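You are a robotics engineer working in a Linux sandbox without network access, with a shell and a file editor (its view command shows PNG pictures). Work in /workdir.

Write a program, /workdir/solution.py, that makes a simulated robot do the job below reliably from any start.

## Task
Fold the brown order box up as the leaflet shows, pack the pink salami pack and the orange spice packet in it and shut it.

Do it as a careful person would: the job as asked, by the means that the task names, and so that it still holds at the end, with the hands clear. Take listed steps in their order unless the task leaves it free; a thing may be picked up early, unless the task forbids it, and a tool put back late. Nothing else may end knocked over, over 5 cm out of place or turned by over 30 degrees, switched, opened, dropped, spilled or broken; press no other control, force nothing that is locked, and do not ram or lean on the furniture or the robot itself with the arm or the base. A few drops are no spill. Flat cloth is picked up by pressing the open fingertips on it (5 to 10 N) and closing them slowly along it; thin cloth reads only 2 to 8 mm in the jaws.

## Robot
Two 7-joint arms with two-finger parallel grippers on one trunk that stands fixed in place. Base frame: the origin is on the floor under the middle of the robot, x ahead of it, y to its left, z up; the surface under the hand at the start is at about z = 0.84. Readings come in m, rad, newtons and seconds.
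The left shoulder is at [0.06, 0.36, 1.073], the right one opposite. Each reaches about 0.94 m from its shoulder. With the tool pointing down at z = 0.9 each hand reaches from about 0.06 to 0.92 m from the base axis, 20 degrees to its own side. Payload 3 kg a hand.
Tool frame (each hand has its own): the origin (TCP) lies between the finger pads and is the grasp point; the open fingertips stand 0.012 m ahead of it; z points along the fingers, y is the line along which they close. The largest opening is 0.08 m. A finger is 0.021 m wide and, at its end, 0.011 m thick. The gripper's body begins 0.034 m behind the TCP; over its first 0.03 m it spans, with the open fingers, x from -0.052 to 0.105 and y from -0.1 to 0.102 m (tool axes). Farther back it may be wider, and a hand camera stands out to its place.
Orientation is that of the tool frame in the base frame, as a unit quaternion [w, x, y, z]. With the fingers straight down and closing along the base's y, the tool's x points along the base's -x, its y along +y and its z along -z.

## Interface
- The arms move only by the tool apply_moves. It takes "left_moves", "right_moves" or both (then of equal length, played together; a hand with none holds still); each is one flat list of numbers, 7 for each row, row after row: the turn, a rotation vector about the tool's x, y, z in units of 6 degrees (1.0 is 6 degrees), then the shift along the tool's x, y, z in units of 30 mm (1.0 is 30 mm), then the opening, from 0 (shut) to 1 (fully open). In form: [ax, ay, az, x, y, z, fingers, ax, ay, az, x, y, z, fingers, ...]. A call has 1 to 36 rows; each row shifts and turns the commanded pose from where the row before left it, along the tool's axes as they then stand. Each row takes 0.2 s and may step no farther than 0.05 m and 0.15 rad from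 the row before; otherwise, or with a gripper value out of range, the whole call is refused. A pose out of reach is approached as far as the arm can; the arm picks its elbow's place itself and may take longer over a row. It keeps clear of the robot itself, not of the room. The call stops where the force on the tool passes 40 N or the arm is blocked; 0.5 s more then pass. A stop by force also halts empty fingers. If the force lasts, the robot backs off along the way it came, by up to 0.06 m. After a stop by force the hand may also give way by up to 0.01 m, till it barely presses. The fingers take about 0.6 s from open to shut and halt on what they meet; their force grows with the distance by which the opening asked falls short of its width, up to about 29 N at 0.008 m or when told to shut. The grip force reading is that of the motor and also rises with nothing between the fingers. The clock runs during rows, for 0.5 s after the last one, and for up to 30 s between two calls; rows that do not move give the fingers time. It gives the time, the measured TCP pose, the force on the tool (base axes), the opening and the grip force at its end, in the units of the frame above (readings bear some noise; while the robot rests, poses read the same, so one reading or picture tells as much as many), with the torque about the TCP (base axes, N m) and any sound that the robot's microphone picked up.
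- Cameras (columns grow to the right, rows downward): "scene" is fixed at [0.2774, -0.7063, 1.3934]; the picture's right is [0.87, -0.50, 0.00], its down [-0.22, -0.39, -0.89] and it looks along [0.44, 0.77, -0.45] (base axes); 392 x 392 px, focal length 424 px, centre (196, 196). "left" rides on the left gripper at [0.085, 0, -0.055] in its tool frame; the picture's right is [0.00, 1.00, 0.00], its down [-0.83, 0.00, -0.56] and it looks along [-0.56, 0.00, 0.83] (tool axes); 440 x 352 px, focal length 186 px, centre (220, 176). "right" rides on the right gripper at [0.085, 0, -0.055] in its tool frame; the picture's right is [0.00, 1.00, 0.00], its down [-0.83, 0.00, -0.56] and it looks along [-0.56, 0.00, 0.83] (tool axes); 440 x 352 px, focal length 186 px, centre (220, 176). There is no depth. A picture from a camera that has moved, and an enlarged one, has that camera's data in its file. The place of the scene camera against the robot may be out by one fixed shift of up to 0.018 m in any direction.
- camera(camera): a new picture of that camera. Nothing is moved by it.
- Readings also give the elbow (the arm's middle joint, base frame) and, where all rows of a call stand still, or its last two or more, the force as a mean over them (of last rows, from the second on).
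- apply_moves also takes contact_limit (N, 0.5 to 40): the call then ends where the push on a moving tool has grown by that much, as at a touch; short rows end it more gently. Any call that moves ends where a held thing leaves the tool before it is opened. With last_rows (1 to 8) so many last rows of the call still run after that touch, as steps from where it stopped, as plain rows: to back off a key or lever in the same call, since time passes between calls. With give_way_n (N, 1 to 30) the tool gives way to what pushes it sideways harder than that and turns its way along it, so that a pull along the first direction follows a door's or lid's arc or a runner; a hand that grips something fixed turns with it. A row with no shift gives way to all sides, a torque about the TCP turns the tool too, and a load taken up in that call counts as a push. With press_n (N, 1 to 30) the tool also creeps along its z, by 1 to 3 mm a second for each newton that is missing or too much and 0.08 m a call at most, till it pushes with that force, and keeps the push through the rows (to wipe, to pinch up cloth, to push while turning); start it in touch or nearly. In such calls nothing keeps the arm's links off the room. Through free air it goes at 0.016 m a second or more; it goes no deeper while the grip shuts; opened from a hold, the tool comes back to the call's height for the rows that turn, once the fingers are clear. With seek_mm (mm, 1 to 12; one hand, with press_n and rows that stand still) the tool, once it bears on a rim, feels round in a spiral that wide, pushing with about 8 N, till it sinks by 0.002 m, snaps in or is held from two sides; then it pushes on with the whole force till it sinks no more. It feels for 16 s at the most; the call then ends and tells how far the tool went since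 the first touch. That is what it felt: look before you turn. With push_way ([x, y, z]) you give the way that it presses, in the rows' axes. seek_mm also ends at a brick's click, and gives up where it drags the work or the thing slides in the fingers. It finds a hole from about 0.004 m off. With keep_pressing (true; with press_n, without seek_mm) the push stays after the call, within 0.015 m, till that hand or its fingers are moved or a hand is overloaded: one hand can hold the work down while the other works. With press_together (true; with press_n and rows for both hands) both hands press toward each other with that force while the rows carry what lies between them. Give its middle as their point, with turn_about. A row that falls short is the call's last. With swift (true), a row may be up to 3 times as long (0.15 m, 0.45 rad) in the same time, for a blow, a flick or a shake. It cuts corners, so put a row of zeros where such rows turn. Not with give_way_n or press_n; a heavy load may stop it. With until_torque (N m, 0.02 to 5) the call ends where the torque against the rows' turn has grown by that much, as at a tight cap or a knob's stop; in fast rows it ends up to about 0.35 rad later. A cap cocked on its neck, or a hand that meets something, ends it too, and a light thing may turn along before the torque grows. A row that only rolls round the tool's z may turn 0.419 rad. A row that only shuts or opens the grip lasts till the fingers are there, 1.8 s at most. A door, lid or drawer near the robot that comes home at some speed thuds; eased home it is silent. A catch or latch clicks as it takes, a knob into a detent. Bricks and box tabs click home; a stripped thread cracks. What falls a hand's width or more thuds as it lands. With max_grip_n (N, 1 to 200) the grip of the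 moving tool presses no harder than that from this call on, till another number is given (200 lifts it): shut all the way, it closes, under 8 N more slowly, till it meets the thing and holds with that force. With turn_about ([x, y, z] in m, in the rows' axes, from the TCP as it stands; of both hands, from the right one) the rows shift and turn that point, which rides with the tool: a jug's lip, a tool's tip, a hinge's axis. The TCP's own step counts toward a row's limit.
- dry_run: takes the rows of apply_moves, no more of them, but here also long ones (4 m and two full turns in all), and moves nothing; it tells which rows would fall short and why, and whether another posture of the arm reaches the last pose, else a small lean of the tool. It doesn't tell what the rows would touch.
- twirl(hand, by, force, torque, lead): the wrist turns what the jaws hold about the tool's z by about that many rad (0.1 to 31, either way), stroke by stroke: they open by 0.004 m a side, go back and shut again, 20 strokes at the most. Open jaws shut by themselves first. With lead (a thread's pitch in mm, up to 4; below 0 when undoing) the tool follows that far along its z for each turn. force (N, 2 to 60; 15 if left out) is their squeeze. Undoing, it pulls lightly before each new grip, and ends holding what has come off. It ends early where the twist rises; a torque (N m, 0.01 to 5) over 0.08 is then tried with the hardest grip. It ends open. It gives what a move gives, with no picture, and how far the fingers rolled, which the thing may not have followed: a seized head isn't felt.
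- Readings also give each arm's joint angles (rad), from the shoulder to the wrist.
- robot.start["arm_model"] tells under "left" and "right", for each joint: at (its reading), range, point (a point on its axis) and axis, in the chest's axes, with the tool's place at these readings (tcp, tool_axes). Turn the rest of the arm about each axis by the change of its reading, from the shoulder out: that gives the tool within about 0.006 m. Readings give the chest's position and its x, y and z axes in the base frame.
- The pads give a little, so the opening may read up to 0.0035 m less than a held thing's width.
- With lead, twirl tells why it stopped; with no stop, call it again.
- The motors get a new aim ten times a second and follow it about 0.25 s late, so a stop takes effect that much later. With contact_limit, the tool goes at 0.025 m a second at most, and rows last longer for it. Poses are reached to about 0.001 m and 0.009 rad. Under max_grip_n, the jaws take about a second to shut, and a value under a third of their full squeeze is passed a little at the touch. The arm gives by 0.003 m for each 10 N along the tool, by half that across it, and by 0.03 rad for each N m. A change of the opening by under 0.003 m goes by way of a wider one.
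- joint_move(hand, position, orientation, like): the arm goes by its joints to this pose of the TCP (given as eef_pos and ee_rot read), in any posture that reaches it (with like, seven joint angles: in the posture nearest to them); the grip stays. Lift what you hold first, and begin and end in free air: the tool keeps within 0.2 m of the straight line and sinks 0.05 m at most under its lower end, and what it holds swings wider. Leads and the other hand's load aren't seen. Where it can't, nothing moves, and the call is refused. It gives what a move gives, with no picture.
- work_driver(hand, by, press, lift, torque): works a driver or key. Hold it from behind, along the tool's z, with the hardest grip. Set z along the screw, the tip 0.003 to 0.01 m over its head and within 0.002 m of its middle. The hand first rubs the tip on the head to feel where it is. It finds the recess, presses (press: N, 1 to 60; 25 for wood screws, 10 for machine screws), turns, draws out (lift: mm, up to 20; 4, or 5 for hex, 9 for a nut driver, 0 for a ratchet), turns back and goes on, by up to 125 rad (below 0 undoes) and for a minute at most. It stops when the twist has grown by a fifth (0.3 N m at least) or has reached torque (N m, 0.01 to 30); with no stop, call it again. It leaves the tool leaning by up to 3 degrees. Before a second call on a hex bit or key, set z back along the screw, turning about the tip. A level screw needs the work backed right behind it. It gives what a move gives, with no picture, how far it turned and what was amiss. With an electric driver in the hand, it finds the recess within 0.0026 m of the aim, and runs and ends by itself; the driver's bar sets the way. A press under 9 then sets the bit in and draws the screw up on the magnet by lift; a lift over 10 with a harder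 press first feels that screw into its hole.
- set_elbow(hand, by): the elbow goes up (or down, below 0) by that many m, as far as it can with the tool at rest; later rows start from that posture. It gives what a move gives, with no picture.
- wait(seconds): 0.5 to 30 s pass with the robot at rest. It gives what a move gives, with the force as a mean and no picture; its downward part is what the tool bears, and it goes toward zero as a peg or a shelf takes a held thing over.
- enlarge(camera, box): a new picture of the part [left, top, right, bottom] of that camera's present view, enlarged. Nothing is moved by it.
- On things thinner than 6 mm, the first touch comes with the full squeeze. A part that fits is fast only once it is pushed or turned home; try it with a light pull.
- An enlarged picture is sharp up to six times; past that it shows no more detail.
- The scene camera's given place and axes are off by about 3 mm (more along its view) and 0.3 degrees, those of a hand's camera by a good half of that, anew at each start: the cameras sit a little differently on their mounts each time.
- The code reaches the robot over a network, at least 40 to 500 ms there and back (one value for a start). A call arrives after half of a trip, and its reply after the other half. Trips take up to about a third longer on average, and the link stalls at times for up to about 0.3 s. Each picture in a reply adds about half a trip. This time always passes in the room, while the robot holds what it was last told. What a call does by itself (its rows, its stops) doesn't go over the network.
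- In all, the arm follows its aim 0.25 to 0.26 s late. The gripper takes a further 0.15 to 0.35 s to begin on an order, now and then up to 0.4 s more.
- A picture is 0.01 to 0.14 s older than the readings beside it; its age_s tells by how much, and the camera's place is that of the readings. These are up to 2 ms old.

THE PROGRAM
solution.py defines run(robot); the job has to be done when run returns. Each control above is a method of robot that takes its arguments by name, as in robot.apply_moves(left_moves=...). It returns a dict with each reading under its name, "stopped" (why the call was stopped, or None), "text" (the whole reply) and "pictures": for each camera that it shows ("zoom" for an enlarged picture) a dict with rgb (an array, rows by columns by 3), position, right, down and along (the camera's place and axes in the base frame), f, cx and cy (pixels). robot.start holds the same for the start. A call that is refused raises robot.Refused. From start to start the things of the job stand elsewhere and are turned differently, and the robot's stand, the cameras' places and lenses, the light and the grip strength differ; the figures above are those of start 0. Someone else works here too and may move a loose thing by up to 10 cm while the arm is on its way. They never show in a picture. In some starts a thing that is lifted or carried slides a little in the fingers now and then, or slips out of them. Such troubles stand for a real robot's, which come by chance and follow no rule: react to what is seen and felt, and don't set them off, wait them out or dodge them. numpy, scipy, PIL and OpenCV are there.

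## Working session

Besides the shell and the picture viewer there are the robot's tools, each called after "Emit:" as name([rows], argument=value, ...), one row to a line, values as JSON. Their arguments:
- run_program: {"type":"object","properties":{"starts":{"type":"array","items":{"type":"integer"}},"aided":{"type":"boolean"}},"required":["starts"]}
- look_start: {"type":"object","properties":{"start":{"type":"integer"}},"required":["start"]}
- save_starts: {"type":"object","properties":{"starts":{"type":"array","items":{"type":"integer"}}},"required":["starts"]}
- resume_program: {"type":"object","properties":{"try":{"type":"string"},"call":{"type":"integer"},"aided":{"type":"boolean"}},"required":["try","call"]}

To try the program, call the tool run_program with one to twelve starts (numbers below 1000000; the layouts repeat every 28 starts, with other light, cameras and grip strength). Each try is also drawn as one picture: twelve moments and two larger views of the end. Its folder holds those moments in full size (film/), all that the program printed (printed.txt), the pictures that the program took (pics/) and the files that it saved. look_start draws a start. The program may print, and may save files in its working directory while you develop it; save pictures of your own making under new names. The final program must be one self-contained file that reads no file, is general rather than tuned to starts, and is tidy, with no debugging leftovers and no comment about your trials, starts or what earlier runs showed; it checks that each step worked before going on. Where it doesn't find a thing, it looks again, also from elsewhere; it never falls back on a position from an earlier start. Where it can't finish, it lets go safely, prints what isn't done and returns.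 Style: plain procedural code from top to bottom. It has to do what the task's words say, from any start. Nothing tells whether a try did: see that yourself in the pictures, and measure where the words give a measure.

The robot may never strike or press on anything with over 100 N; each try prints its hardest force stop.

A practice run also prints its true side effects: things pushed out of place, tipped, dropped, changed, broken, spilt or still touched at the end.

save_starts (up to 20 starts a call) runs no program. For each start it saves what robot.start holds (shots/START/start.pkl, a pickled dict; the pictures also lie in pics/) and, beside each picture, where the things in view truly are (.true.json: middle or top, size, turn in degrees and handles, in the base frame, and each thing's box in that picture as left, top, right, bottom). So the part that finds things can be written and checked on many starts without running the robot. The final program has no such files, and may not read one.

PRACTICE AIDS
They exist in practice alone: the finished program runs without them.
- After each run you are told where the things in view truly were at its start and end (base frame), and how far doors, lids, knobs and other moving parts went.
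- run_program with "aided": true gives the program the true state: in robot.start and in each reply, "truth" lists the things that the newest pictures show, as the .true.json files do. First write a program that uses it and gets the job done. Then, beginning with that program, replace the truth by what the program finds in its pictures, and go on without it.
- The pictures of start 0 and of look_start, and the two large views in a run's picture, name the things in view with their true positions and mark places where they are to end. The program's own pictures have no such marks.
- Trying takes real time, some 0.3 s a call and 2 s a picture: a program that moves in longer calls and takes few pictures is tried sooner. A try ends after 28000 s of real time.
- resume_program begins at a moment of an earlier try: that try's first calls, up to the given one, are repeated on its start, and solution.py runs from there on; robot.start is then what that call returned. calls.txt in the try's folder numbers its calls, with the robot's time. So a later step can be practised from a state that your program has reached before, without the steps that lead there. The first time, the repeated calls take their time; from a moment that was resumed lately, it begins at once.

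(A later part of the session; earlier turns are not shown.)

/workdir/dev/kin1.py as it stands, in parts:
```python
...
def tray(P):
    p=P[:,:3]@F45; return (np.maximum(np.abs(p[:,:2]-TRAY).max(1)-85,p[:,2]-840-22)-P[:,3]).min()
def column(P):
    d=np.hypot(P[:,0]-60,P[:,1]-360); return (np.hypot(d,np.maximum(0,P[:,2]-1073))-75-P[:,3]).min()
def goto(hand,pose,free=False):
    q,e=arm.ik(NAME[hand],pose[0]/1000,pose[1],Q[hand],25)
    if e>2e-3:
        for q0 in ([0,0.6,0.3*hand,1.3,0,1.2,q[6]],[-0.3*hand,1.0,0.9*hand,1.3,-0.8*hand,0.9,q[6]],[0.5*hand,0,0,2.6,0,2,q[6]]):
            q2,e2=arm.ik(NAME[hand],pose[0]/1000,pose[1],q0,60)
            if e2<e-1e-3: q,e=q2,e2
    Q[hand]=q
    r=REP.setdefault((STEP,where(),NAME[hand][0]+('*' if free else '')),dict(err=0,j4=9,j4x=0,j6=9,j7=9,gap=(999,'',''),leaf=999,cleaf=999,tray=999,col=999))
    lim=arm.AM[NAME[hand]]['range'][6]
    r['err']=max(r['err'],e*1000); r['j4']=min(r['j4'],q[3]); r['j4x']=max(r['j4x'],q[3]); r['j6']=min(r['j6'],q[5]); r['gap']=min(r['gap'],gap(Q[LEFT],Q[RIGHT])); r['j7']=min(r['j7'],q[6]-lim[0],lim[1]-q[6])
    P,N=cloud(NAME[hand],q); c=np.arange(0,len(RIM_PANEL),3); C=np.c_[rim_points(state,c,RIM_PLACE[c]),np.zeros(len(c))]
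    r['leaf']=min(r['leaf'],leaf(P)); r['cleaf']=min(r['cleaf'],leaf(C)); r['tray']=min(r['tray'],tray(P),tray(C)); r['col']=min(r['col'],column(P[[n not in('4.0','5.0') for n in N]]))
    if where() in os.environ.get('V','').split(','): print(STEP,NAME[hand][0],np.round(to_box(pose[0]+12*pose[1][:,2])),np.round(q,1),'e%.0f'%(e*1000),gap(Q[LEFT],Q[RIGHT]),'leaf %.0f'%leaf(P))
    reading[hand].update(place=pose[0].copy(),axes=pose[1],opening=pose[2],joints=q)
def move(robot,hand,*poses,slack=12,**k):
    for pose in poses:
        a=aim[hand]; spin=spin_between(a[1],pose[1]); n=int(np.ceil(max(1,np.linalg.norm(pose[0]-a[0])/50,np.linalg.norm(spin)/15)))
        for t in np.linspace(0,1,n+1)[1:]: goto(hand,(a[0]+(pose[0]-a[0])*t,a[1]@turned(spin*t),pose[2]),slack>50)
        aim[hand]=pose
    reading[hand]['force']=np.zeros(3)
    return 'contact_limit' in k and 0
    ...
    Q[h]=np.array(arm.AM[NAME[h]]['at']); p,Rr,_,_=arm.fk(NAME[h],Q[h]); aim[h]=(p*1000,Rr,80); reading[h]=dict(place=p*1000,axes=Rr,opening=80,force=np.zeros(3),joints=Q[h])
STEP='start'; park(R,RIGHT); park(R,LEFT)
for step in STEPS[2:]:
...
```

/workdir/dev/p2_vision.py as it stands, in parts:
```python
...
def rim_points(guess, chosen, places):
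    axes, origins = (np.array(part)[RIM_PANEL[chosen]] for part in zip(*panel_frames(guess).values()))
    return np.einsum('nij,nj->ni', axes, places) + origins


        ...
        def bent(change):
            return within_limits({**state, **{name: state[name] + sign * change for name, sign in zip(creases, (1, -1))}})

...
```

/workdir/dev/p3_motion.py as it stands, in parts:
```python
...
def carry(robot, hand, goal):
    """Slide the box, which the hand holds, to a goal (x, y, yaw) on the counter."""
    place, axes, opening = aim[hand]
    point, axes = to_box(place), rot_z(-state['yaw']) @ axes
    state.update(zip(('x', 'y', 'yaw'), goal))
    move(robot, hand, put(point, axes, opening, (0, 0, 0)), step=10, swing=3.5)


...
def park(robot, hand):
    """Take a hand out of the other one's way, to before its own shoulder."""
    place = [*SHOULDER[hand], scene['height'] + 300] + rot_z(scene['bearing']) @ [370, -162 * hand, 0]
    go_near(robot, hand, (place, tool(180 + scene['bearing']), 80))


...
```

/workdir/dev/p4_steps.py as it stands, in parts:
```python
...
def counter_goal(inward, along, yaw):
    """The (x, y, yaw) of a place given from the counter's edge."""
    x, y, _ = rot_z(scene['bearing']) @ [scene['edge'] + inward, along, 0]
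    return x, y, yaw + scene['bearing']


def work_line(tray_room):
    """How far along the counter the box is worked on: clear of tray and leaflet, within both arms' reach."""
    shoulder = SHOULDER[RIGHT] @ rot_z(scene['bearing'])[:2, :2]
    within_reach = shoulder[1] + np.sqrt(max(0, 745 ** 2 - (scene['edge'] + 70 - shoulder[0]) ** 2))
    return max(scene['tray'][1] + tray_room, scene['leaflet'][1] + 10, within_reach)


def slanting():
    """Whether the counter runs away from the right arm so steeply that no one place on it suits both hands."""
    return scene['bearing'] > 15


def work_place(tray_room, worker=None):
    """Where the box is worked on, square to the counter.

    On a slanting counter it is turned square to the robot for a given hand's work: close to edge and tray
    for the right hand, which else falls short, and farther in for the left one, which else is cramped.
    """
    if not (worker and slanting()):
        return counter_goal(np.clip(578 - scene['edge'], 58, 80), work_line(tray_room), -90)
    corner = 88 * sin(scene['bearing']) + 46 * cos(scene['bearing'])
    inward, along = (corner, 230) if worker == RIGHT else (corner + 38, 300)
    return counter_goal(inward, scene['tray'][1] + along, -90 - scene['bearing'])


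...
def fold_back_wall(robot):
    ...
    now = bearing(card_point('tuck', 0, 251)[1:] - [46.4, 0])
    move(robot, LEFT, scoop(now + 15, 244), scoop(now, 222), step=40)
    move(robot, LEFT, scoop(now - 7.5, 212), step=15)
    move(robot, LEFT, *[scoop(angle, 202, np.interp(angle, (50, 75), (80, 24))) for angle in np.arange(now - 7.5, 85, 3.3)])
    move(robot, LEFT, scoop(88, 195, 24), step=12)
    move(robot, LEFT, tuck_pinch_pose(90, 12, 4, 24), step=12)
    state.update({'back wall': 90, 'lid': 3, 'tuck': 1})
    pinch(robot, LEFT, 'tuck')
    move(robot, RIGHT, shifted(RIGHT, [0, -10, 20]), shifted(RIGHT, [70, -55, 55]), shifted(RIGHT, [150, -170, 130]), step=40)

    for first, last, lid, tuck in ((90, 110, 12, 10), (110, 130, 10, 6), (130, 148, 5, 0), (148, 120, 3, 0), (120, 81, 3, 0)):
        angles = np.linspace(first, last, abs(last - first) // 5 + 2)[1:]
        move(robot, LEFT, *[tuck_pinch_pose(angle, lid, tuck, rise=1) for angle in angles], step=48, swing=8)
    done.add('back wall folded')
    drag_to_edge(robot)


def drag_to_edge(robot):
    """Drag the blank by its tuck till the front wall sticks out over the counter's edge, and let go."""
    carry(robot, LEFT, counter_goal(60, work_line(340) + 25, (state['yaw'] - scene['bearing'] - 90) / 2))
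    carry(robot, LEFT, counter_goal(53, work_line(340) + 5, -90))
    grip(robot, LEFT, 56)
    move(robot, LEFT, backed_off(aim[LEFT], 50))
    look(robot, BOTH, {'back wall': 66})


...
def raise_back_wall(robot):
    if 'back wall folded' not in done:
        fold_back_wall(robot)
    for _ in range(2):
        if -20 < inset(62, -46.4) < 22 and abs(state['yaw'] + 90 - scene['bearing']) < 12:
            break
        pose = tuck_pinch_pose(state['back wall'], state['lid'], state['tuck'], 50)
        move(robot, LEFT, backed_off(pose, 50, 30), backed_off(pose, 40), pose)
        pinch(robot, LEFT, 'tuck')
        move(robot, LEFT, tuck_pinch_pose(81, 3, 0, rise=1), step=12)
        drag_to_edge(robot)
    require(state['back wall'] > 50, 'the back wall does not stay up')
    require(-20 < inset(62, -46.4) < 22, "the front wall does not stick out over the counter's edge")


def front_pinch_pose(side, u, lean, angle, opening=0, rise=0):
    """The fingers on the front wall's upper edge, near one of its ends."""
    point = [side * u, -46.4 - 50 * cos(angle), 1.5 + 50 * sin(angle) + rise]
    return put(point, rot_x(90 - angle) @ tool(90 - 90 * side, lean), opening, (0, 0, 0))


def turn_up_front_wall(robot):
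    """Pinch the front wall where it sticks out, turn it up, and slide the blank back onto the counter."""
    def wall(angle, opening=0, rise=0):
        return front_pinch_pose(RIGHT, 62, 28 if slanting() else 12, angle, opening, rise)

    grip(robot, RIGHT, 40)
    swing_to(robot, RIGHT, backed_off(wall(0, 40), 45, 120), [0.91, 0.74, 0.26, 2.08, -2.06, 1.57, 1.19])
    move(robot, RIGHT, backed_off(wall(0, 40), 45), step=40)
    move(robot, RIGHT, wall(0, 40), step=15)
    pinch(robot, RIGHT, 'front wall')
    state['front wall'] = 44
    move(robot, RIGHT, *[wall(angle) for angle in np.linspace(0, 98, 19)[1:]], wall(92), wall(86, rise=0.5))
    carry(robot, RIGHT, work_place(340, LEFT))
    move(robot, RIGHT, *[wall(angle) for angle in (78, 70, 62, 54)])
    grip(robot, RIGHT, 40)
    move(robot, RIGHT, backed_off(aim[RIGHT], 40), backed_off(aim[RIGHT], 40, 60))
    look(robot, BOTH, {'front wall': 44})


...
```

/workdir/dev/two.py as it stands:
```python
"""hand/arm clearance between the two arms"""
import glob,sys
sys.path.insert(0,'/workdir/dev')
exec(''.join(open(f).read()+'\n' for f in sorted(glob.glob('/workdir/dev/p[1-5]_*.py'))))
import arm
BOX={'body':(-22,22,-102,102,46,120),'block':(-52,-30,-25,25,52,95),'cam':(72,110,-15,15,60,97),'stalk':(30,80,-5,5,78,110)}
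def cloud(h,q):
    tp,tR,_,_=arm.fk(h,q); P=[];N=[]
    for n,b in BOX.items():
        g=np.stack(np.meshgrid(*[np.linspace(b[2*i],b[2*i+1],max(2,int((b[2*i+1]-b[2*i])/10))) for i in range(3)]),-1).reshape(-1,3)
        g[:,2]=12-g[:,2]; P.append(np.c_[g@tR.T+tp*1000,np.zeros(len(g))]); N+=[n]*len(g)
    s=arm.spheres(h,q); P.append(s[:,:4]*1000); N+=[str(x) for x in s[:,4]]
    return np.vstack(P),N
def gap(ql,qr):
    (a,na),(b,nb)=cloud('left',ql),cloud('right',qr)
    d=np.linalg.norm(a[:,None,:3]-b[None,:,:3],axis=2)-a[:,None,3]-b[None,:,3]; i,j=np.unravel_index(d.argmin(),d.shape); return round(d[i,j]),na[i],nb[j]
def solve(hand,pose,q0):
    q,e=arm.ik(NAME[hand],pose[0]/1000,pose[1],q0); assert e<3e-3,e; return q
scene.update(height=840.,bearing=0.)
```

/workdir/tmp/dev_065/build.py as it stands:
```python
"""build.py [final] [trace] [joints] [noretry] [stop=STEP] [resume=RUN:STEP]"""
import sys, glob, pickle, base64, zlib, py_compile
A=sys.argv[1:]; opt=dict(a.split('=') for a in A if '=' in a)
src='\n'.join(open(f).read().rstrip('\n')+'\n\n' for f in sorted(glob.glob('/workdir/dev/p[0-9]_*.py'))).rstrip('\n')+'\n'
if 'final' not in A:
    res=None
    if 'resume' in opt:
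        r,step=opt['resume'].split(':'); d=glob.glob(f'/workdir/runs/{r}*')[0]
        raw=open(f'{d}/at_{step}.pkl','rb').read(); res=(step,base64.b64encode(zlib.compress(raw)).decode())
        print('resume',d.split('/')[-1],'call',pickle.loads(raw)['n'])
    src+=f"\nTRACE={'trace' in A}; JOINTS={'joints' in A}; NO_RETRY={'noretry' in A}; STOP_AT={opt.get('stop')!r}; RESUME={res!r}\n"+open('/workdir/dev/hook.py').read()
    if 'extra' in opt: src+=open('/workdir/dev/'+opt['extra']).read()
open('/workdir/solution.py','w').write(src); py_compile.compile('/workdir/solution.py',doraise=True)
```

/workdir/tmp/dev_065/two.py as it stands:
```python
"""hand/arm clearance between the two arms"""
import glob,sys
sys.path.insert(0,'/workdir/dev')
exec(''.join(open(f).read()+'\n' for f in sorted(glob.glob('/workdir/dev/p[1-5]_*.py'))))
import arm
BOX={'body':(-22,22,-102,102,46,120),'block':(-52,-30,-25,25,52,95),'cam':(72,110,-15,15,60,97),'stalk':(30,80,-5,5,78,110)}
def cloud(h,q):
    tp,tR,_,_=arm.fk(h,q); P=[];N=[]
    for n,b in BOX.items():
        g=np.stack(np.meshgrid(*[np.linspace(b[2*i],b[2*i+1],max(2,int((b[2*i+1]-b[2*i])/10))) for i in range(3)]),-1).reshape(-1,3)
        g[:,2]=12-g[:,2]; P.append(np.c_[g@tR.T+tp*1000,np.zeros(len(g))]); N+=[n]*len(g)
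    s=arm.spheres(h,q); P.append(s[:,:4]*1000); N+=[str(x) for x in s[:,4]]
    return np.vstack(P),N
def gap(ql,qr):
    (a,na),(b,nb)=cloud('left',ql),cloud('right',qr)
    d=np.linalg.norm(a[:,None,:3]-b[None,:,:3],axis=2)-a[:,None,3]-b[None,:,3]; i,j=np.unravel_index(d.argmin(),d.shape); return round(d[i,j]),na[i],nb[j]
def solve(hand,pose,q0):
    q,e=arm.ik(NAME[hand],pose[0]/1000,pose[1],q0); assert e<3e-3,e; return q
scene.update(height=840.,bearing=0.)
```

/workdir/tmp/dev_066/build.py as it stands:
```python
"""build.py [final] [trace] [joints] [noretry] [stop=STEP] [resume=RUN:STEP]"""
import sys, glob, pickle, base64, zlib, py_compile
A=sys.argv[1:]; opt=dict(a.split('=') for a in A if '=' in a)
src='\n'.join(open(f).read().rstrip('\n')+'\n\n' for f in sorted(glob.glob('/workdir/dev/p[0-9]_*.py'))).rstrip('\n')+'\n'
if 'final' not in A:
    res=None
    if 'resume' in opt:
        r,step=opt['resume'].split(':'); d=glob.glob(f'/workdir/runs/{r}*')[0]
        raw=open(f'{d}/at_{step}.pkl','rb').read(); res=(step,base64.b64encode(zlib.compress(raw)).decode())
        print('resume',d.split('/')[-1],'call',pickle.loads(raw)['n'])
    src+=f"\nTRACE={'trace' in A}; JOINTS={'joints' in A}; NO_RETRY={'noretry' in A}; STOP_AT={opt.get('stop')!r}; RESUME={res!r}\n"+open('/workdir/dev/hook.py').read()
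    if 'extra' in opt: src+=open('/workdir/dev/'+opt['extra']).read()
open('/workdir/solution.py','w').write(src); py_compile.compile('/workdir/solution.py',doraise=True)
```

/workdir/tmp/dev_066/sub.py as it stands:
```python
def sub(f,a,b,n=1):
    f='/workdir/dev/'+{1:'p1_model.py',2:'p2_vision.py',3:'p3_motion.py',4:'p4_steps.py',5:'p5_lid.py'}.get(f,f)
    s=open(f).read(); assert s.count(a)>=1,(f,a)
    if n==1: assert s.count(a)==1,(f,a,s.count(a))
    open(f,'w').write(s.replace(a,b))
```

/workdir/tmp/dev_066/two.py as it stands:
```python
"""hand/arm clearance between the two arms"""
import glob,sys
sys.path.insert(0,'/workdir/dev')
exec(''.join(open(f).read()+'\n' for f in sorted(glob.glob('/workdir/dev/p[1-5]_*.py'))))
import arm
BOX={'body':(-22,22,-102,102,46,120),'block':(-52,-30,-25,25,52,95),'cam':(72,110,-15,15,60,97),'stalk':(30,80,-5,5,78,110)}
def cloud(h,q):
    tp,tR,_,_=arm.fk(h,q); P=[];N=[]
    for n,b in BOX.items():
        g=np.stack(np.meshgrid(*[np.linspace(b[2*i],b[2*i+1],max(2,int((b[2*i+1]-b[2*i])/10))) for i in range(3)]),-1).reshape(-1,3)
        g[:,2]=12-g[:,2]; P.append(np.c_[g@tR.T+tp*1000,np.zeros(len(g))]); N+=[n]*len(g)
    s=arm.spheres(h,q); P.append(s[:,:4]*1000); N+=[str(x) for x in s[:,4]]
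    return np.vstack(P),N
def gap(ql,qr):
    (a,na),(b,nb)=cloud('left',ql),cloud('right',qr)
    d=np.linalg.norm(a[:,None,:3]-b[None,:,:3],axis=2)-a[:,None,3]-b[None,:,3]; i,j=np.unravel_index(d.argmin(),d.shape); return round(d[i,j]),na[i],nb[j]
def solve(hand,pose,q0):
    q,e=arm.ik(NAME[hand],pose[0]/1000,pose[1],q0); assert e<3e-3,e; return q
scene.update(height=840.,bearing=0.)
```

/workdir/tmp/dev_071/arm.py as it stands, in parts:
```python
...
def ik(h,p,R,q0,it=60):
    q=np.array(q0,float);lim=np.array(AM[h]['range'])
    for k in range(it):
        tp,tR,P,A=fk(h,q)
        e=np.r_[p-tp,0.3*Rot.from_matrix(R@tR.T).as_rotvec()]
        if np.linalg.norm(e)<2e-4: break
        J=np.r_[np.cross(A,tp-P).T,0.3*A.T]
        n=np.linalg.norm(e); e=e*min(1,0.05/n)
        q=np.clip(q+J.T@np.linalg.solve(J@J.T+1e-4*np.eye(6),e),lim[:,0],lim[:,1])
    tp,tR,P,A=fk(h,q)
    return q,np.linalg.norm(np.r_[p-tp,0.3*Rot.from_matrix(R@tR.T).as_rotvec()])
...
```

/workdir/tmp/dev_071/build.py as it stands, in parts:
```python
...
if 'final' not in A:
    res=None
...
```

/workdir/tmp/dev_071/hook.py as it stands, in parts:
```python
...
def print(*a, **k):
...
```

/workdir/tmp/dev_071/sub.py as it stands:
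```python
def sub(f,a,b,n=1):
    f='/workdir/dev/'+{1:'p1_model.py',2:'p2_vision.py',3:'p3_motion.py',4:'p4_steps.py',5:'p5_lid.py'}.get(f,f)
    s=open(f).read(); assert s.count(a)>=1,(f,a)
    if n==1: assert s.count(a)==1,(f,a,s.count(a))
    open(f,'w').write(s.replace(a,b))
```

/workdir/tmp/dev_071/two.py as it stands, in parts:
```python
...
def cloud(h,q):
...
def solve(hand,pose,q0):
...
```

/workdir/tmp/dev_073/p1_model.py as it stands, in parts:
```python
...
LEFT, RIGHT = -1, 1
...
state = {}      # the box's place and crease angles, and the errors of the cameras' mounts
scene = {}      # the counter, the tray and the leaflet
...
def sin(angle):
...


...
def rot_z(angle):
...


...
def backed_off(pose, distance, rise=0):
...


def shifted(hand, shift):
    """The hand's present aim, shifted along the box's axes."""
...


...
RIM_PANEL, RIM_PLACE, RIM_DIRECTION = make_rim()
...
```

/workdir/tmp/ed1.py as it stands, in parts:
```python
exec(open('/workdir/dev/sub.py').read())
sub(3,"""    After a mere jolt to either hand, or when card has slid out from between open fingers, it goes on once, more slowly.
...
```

```bash
cd /workdir; cat > tmp/ed2.py <<'E'
exec(open('/workdir/dev/sub.py').read())
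sub(4,"28 if slanting() else 12","12")
sub(4,"""    move(robot, RIGHT, *[wall(angle) for angle in np.linspace(0, 98, 19)[1:]], wall(92), wall(86, rise=0.5))
    carry(robot, RIGHT, work_place(340, LEFT))
    move(robot, RIGHT, *[wall(angle) for angle in (78, 70, 62, 54)])
""","""    most = 90 if slanting() else 98
    move(robot, RIGHT, *[wall(angle) for angle in np.linspace(0, most, 19)[1:]])
    move(robot, RIGHT, *[wall(angle, rise=0.5) for angle in np.linspace(most, 68, 5)[1:]])
    carry(robot, RIGHT, work_place(340, LEFT))
    move(robot, RIGHT, wall(61), wall(54))
""")
sub(4,"(corner + 38, 300)","(corner + 52, 290)")
sub(4,"""shifted(RIGHT, [150, -170, 130]), step=40)

""","""shifted(RIGHT, [150, -170, 130]), step=40)
    if slanting():      # the fold would bring the left wrist too near to its shoulder
        park(robot, RIGHT)
        carry(robot, LEFT, counter_goal(62, scene['tray'][1] + 280, -42))

""")
sub('arm.py',"""        q=np.clip(q+J.T@np.linalg.solve(J@J.T+1e-4*np.eye(6),e),lim[:,0],lim[:,1])""","""        Ji=J.T@np.linalg.inv(J@J.T+1e-4*np.eye(6)); g=np.maximum(0,lim[:,0]+0.35-q)-np.maximum(0,q-lim[:,1]+0.35)
        q=np.clip(q+Ji@e+(g-Ji@J@g)*0.5*(k<it*0.6),lim[:,0],lim[:,1])""")
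E
python3 tmp/ed2.py; cd dev; V=turn_up_front_wall,carry python3 kin1.py > ../tmp/k1.txt; grep "|" ../tmp/k1.txt | grep -v "'body', 'block'"; grep "^fold_front_wall r" ../tmp/k1.txt | grep -v "|" | awk 'NR%3==0'
```

```text
raise_back_wall fold_back_wall r | gap (24, 'body', '5.7')
raise_back_wall hold_base r | j4 0.63
raise_back_wall fold_back_wall l | j4 2.98, gap (14, 'body', '5.7')
raise_back_wall carry l | j4 2.91
fold_front_wall turn_up_front_wall r | err 326, j4 0.32, j6 -0.58, j7 0.00, col 12
fold_front_wall carry r | err 299, j4 0.42, j6 -0.58, j7 0.00
build_right_side carry l | tray 13
build_right_side raise_outer_wall r* | tray 13
build_right_side raise_outer_wall r | tray 13
build_right_side fold_back_ear r | tray 13
build_right_side fold_front_ear r | gap (30, 'block', 'body'), tray 13
build_right_side raise_side r | gap (30, 'block', 'body'), tray 13
build_right_side hold_back_wall_upright l | leaf 12
build_left_side carry r | cleaf 7
build_left_side raise_outer_wall l* | cleaf 7
build_left_side lift_side l | cleaf 7
build_left_side build_left_side l* | cleaf 7
build_left_side build_left_side l | cleaf 7
build_left_side build_left_side r* | cleaf 7
prepare_right_wing take_side_wall l | cleaf 7
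prepare_right_wing carry l | j4 2.91
prepare_right_wing fold_wing r | gap (9, '5.7', '7.0')
prepare_right_wing release l | j4 2.96
prepare_left_wing fold_wing l | j4 3.04, gap (18, 'cam', 'body')
prepare_tuck fold_tuck l | j6 0.01
prepare_tuck carry r | j4 0.75
prepare_tuck release r | j4 0.75
pack_salami pack l | j4 2.90
pack_spice pack l | j4 2.90
bring_lid_over push_lid_over l | j4 2.91
fold_front_wall r [  69. -129.   82.] [ 1.1  0.6  0.3  2.1 -2.8  1.1  1.3] e0 (329, 'body', 'body') leaf 370
fold_front_wall r [ 60. -85.   2.] [ 1.2  0.8  0.1  1.8 -2.8  1.1  1.4] e0 (372, 'body', 'body') leaf 325
fold_front_wall r [ 60. -84.   8.] [ 1.3  0.8  0.   1.8 -2.8  0.8  1.4] e0 (359, 'body', 'body') leaf 326
fold_front_wall r [ 60. -81.  18.] [ 1.2  0.7  0.   1.7 -2.6  0.4  1.3] e0 (341, 'body', 'body') leaf 323
fold_front_wall r [ 60. -76.  26.] [ 1.3  0.8 -0.2  1.5 -2.2  0.   1. ] e0 (321, 'body', 'body') leaf 293
fold_front_wall r [ 60. -68.  33.] [ 1.2  1.1  0.1  0.7  2.9 -0.6  2.1] e35 (222, 'body', '6.0') leaf 254
fold_front_wall r [ 60. -59.  37.] [ 1.   1.5  1.3  0.5  1.7 -0.6  1.9] e217 (223, 'body', '6.0') leaf 236
fold_front_wall r [ 60. -50.  40.] [ 0.9  1.5  1.3  0.5  1.7 -0.6  2. ] e238 (292, 'body', '6.0') leaf 200
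fold_front_wall r [ 60. -54.  40.] [ 1.   1.5  1.4  0.4  1.8 -0.6  1.7] e253 (257, 'body', '6.0') leaf 225
fold_front_wall r [ 99. -95.  37.] [ 1.   1.4  1.   0.7  1.6 -0.6  2.1] e265 (216, 'body', '6.0') leaf 237
fold_front_wall r [ 60. -61.  37.] [ 0.8  1.3  1.   0.9 -1.4  1.1  0.1] e0 (183, 'body', '7.0') leaf 185
fold_front_wall r [ 60. -69.  32.] [ 0.9  1.2  0.8  1.  -1.5  1.1  0.3] e0 (178, 'body', '7.0') leaf 209
fold_front_wall r [ 68. -92. 124.] [ 0.8  1.   0.9  1.1 -1.5  1.2  0.3] e0 (131, 'body', '7.0') leaf 260
fold_front_wall r [134. -44. 236.] [ 0.4  0.9  1.2  1.3 -1.1  1.1  0. ] e0 (92, '4.0', '7.0') leaf 276
fold_front_wall r [200.   4. 348.] [ 0.2  0.9  1.4  1.2 -0.8  1.3 -0.2] e0 (169, '4.0', 'body') leaf 300
```

```bash
cd /workdir/dev; cat > k2.py <<'E'
src=open('/workdir/dev/kin1.py').read(); exec(src[:src.index("STEP='start'")])
lim=np.array(arm.AM['right']['range'])
for rel,lean,al in ((-90,0,85),(-90,-6,85),(-100,12,80),(-105,12,80),(-110,12,70),(-120,20,50),(-120,28,50),(-135,34,10)):
    inw=7-(rot_z(rel)@[62,-46.4,0])[0]
    state.update(zip(('x','y','yaw'),counter_goal(inw,al,rel)))
    wall=lambda a: front_pinch_pose(RIGHT,62,lean,a)
    path=[backed_off(wall(0),45,120),backed_off(wall(0),45,60),backed_off(wall(0),45),wall(0)]+[wall(a) for a in range(5,91,5)]
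    c=np.arange(0,len(RIM_PANEL),3); C=np.c_[rim_points(state,c,RIM_PLACE[c]),np.zeros(len(c))]
    for seed in ([0.91, 0.74, 0.26, 2.08, -2.06, 1.57, 1.19],):
        q=np.array(seed); QQ=[]; E=0; col=999
        for k,p in enumerate(path):
            q,e=arm.ik('right',p[0]/1000,p[1],q,80); QQ.append(q); E=max(E,e); col=min(col,column(cloud('right',q)[0]))
        QQ=np.array(QQ); print(rel,lean,al,'inw %.0f'%inw,'err %.0f j5 %.2f j6 %.2f j4 %.2f col %.0f tray %.0f'%(E*1000,QQ[:,4].min(),QQ[:,5].min(),QQ[:,3].min(),col,tray(C)),np.round(QQ[0],1).tolist())
E
python3 k2.py
```

```text
ready [351. 448.  -7.] work [363. 455. -45.] [432. 487. -90.] [438. 408. -90.]
-90 0 85 inw 53 err 0 j5 -2.63 j6 0.43 j4 0.88 col 67 tray 32 [1.0, 0.5, 0.4, 2.1, -2.5, 1.2, 1.1]
-90 -6 85 inw 53 err 0 j5 -2.53 j6 0.64 j4 0.72 col 42 tray 32 [1.1, 0.6, 0.4, 2.0, -2.4, 1.2, 1.0]
-100 12 80 inw 63 err 0 j5 -2.65 j6 0.32 j4 1.10 col 58 tray 28 [1.0, 0.5, 0.4, 2.0, -2.6, 1.2, 1.1]
-105 12 80 inw 68 err 0 j5 -2.56 j6 0.49 j4 1.10 col 38 tray 29 [1.1, 0.6, 0.4, 2.0, -2.4, 1.2, 1.0]
-110 12 70 inw 72 err 0 j5 -2.47 j6 0.60 j4 1.13 col 23 tray 22 [1.1, 0.6, 0.4, 1.9, -2.3, 1.3, 1.0]
-120 20 50 inw 78 err 0 j5 -2.44 j6 0.56 j4 1.32 col 16 tray 21 [1.1, 0.6, 0.4, 1.9, -2.3, 1.3, 0.9]
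-120 28 50 inw 78 err 0 j5 -2.58 j6 0.32 j4 1.43 col 42 tray 21 [1.1, 0.6, 0.4, 2.0, -2.5, 1.2, 1.0]
-135 34 10 inw 84 err 0 j5 -2.43 j6 0.37 j4 1.55 col 21 tray -22 [1.1, 0.6, 0.4, 1.9, -2.3, 1.3, 0.9]
```

```bash
cd /workdir; cat > tmp/ed3.py <<'E'
exec(open('/workdir/dev/sub.py').read())
sub(4,"""    most = 90 if slanting() else 98
    move(robot, RIGHT, *[wall(angle) for angle in np.linspace(0, most, 19)[1:]])
    move(robot, RIGHT, *[wall(angle, rise=0.5) for angle in np.linspace(most, 68, 5)[1:]])
""","""    move(robot, RIGHT, *[wall(angle) for angle in np.linspace(0, 94, 19)[1:]])
    move(robot, RIGHT, *[wall(angle, rise=0.5) for angle in (88, 82, 75, 68)])
""")
sub(4,"(corner, 230) if worker == RIGHT else (corner + 52, 290)","(corner - 6, 230) if worker == RIGHT else (corner + 46, 305)")
sub(4,'''def drag_to_edge(robot):''','''def edge_place():
    """Where the front wall sticks out over the counter's edge; on a slant, so that the right wrist stays bent."""
    turn = scene['bearing'] / 4
    return counter_goal(53 + 62 * sin(turn), work_line(340) + 5, -90 - turn)


def drag_to_edge(robot):''')
sub(4,"carry(robot, LEFT, counter_goal(53, work_line(340) + 5, -90))","carry(robot, LEFT, edge_place())")
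sub(4,"abs(state['yaw'] + 90 - scene['bearing']) < 12","abs(state['yaw'] - edge_place()[2]) < 12")
E
python3 tmp/ed3.py; python3 dev/build.py joints; cd dev; python3 kin1.py > ../tmp/k1.txt; grep "|" ../tmp/k1.txt | grep -v "'body', 'block'"
```

```text
raise_back_wall fold_back_wall r | gap (24, 'body', '5.7')
raise_back_wall hold_base r | j4 0.63
raise_back_wall fold_back_wall l | j4 2.98, gap (14, 'body', '5.7')
raise_back_wall carry l | j4 2.91
fold_front_wall turn_up_front_wall r | col -1
build_right_side carry l | tray 13
build_right_side raise_outer_wall r* | tray 13
build_right_side fold_back_ear r | tray 13
build_right_side fold_front_ear r | gap (30, 'block', 'body'), tray 13
build_right_side raise_side r | gap (30, 'block', 'body'), tray 13
build_right_side hold_back_wall_upright l | leaf 18
build_left_side carry r | cleaf 20
build_left_side raise_outer_wall l* | cleaf 20
build_left_side lift_side l | cleaf 20
build_left_side build_left_side l* | cleaf 20
build_left_side build_left_side l | cleaf 20
build_left_side build_left_side r* | cleaf 20
prepare_right_wing take_side_wall l | cleaf 20
prepare_right_wing carry l | j4 2.92, gap (34, '5.5', 'body')
prepare_right_wing fold_wing r | gap (9, '5.7', '7.0')
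prepare_right_wing release l | j4 2.97
prepare_left_wing fold_wing l | j4 3.04, gap (18, 'cam', 'body')
prepare_tuck fold_tuck l | j6 0.01
prepare_tuck carry r | j4 0.72
prepare_tuck release r | j4 0.72, col 8
pack_salami pack l | j4 2.95
pack_spice pack l | j4 2.94
bring_lid_over push_lid_over l | j4 2.94
```

```bash
cd /workdir/dev; sed -i "s/'leaf %.0f'%leaf(P))/'leaf %.0f col %.0f'%(leaf(P),column(P[[n not in('4.0','5.0') for n in N]])))/" kin1.py; V=turn_up_front_wall,fold_tuck python3 kin1.py | grep -v "|" | awk '$NF<45 || $1=="prepare_tuck"' | awk '$1!="prepare_tuck" || NR%4==0'
```

```text
ready [351. 448.  -7.] work [363. 455. -45.] [417. 493. -90.] [433. 404. -90.]
fold_front_wall r [  69. -129.  122.] [ 1.1  0.6  0.4  2.  -2.5  1.2  1.1] e0 (305, 'body', 'body') leaf 381 col 41
fold_front_wall r [  69. -129.   82.] [ 1.1  0.7  0.4  2.  -2.5  1.2  1.1] e0 (329, 'body', 'body') leaf 374 col 40
fold_front_wall r [  69. -129.   42.] [ 1.1  0.7  0.4  1.9 -2.6  1.3  1.1] e0 (357, 'body', 'body') leaf 374 col 40
fold_front_wall r [  69. -129.    2.] [ 1.1  0.8  0.3  1.9 -2.6  1.3  1.1] e0 (386, 'body', 'body') leaf 374 col 40
fold_front_wall r [ 60. -85.   2.] [ 1.1  0.9  0.3  1.7 -2.6  1.2  1.1] e0 (372, 'body', 'body') leaf 332 col 42
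fold_front_wall r [ 60. -85.   2.] [ 1.1  0.9  0.3  1.7 -2.6  1.2  1.1] e0 (372, 'body', 'body') leaf 332 col 42
fold_front_wall r [ 60. -85.   5.] [ 1.1  0.9  0.3  1.7 -2.6  1.1  1.1] e0 (365, 'body', 'body') leaf 333 col 43
fold_front_wall r [ 60. -84.   8.] [ 1.1  0.8  0.3  1.7 -2.5  1.   1.1] e0 (359, 'body', 'body') leaf 334 col 43
fold_front_wall r [ 60. -83.  12.] [ 1.1  0.8  0.3  1.7 -2.5  0.9  1. ] e0 (353, 'body', 'body') leaf 336 col 44
fold_front_wall r [ 60. -65.  35.] [ 1.1  1.1  0.4  1.  -1.   0.9  0.1] e0 (191, 'body', '7.0') leaf 203 col 36
fold_front_wall r [ 60. -69.  32.] [ 1.1  1.1  0.4  1.  -1.1  0.9  0.2] e0 (198, 'body', '7.0') leaf 215 col 14
fold_front_wall r [ 60. -69.  32.] [ 1.1  1.1  0.4  1.  -1.1  0.9  0.2] e0 (198, 'body', '7.0') leaf 215 col 14
fold_front_wall r [ 68. -92.  64.] [ 1.1  1.   0.4  1.1 -1.1  0.9  0.3] e0 (186, 'body', '7.0') leaf 246 col -1
fold_front_wall r [ 68. -92.  94.] [ 1.1  0.9  0.4  1.2 -1.1  1.   0.2] e0 (172, 'body', '7.0') leaf 256 col 13
fold_front_wall r [ 68. -92. 124.] [ 1.1  0.9  0.4  1.1 -1.1  1.   0.2] e0 (161, 'body', '7.0') leaf 265 col 11
prepare_tuck l [-56.  84. 255.] [-0.3 -0.6 -0.3  2.6  0.2  1.1 -1.5] e0 (161, 'body', '7.0') leaf 132 col 200
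prepare_tuck l [-26. 140. 137.] [-0.2 -0.2 -0.4  2.6  0.4  0.8 -1.7] e0 (103, 'body', 'body') leaf 49 col 228
prepare_tuck l [-26. 108. 155.] [-0.3 -0.4 -0.3  2.7  0.3  0.8 -1.6] e0 (88, 'body', 'body') leaf 74 col 203
prepare_tuck l [-26.  87. 173.] [-0.3 -0.5 -0.3  2.7  0.3  0.8 -1.5] e0 (87, 'body', 'body') leaf 96 col 191
prepare_tuck l [-26.  78. 182.] [-0.3 -0.4 -0.3  2.6  0.3  1.  -1.5] e0 (105, 'body', 'body') leaf 96 col 202
prepare_tuck l [-26.  95. 175.] [-0.3 -0.4 -0.3  2.7  0.3  0.9 -1.5] e0 (97, 'body', 'body') leaf 87 col 207
prepare_tuck l [-26. 115. 157.] [-0.3 -0.4 -0.3  2.7  0.3  0.6 -1.6] e0 (83, 'body', 'body') leaf 78 col 184
prepare_tuck l [-26. 126. 131.] [-0.2 -0.4 -0.4  2.8  0.4  0.4 -1.7] e0 (63, 'body', 'body') leaf 74 col 155
prepare_tuck l [-26. 129. 100.] [ 0.2 -0.3 -0.7  2.9  0.8  0.  -2.1] e0 (35, 'body', 'body') leaf 77 col 134
prepare_tuck l [-26. 132. 117.] [-0.2 -0.3 -0.4  2.8  0.5  0.3 -1.8] e0 (60, 'body', 'body') leaf 65 col 162
prepare_tuck l [-26. 132. 133.] [-0.3 -0.3 -0.3  2.7  0.4  0.6 -1.7] e0 (85, 'body', 'body') leaf 57 col 201
prepare_tuck l [-34. 132. 163.] [-0.3 -0.3 -0.3  2.6  0.3  0.8 -1.6] e0 (113, 'body', 'body') leaf 65 col 227
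```

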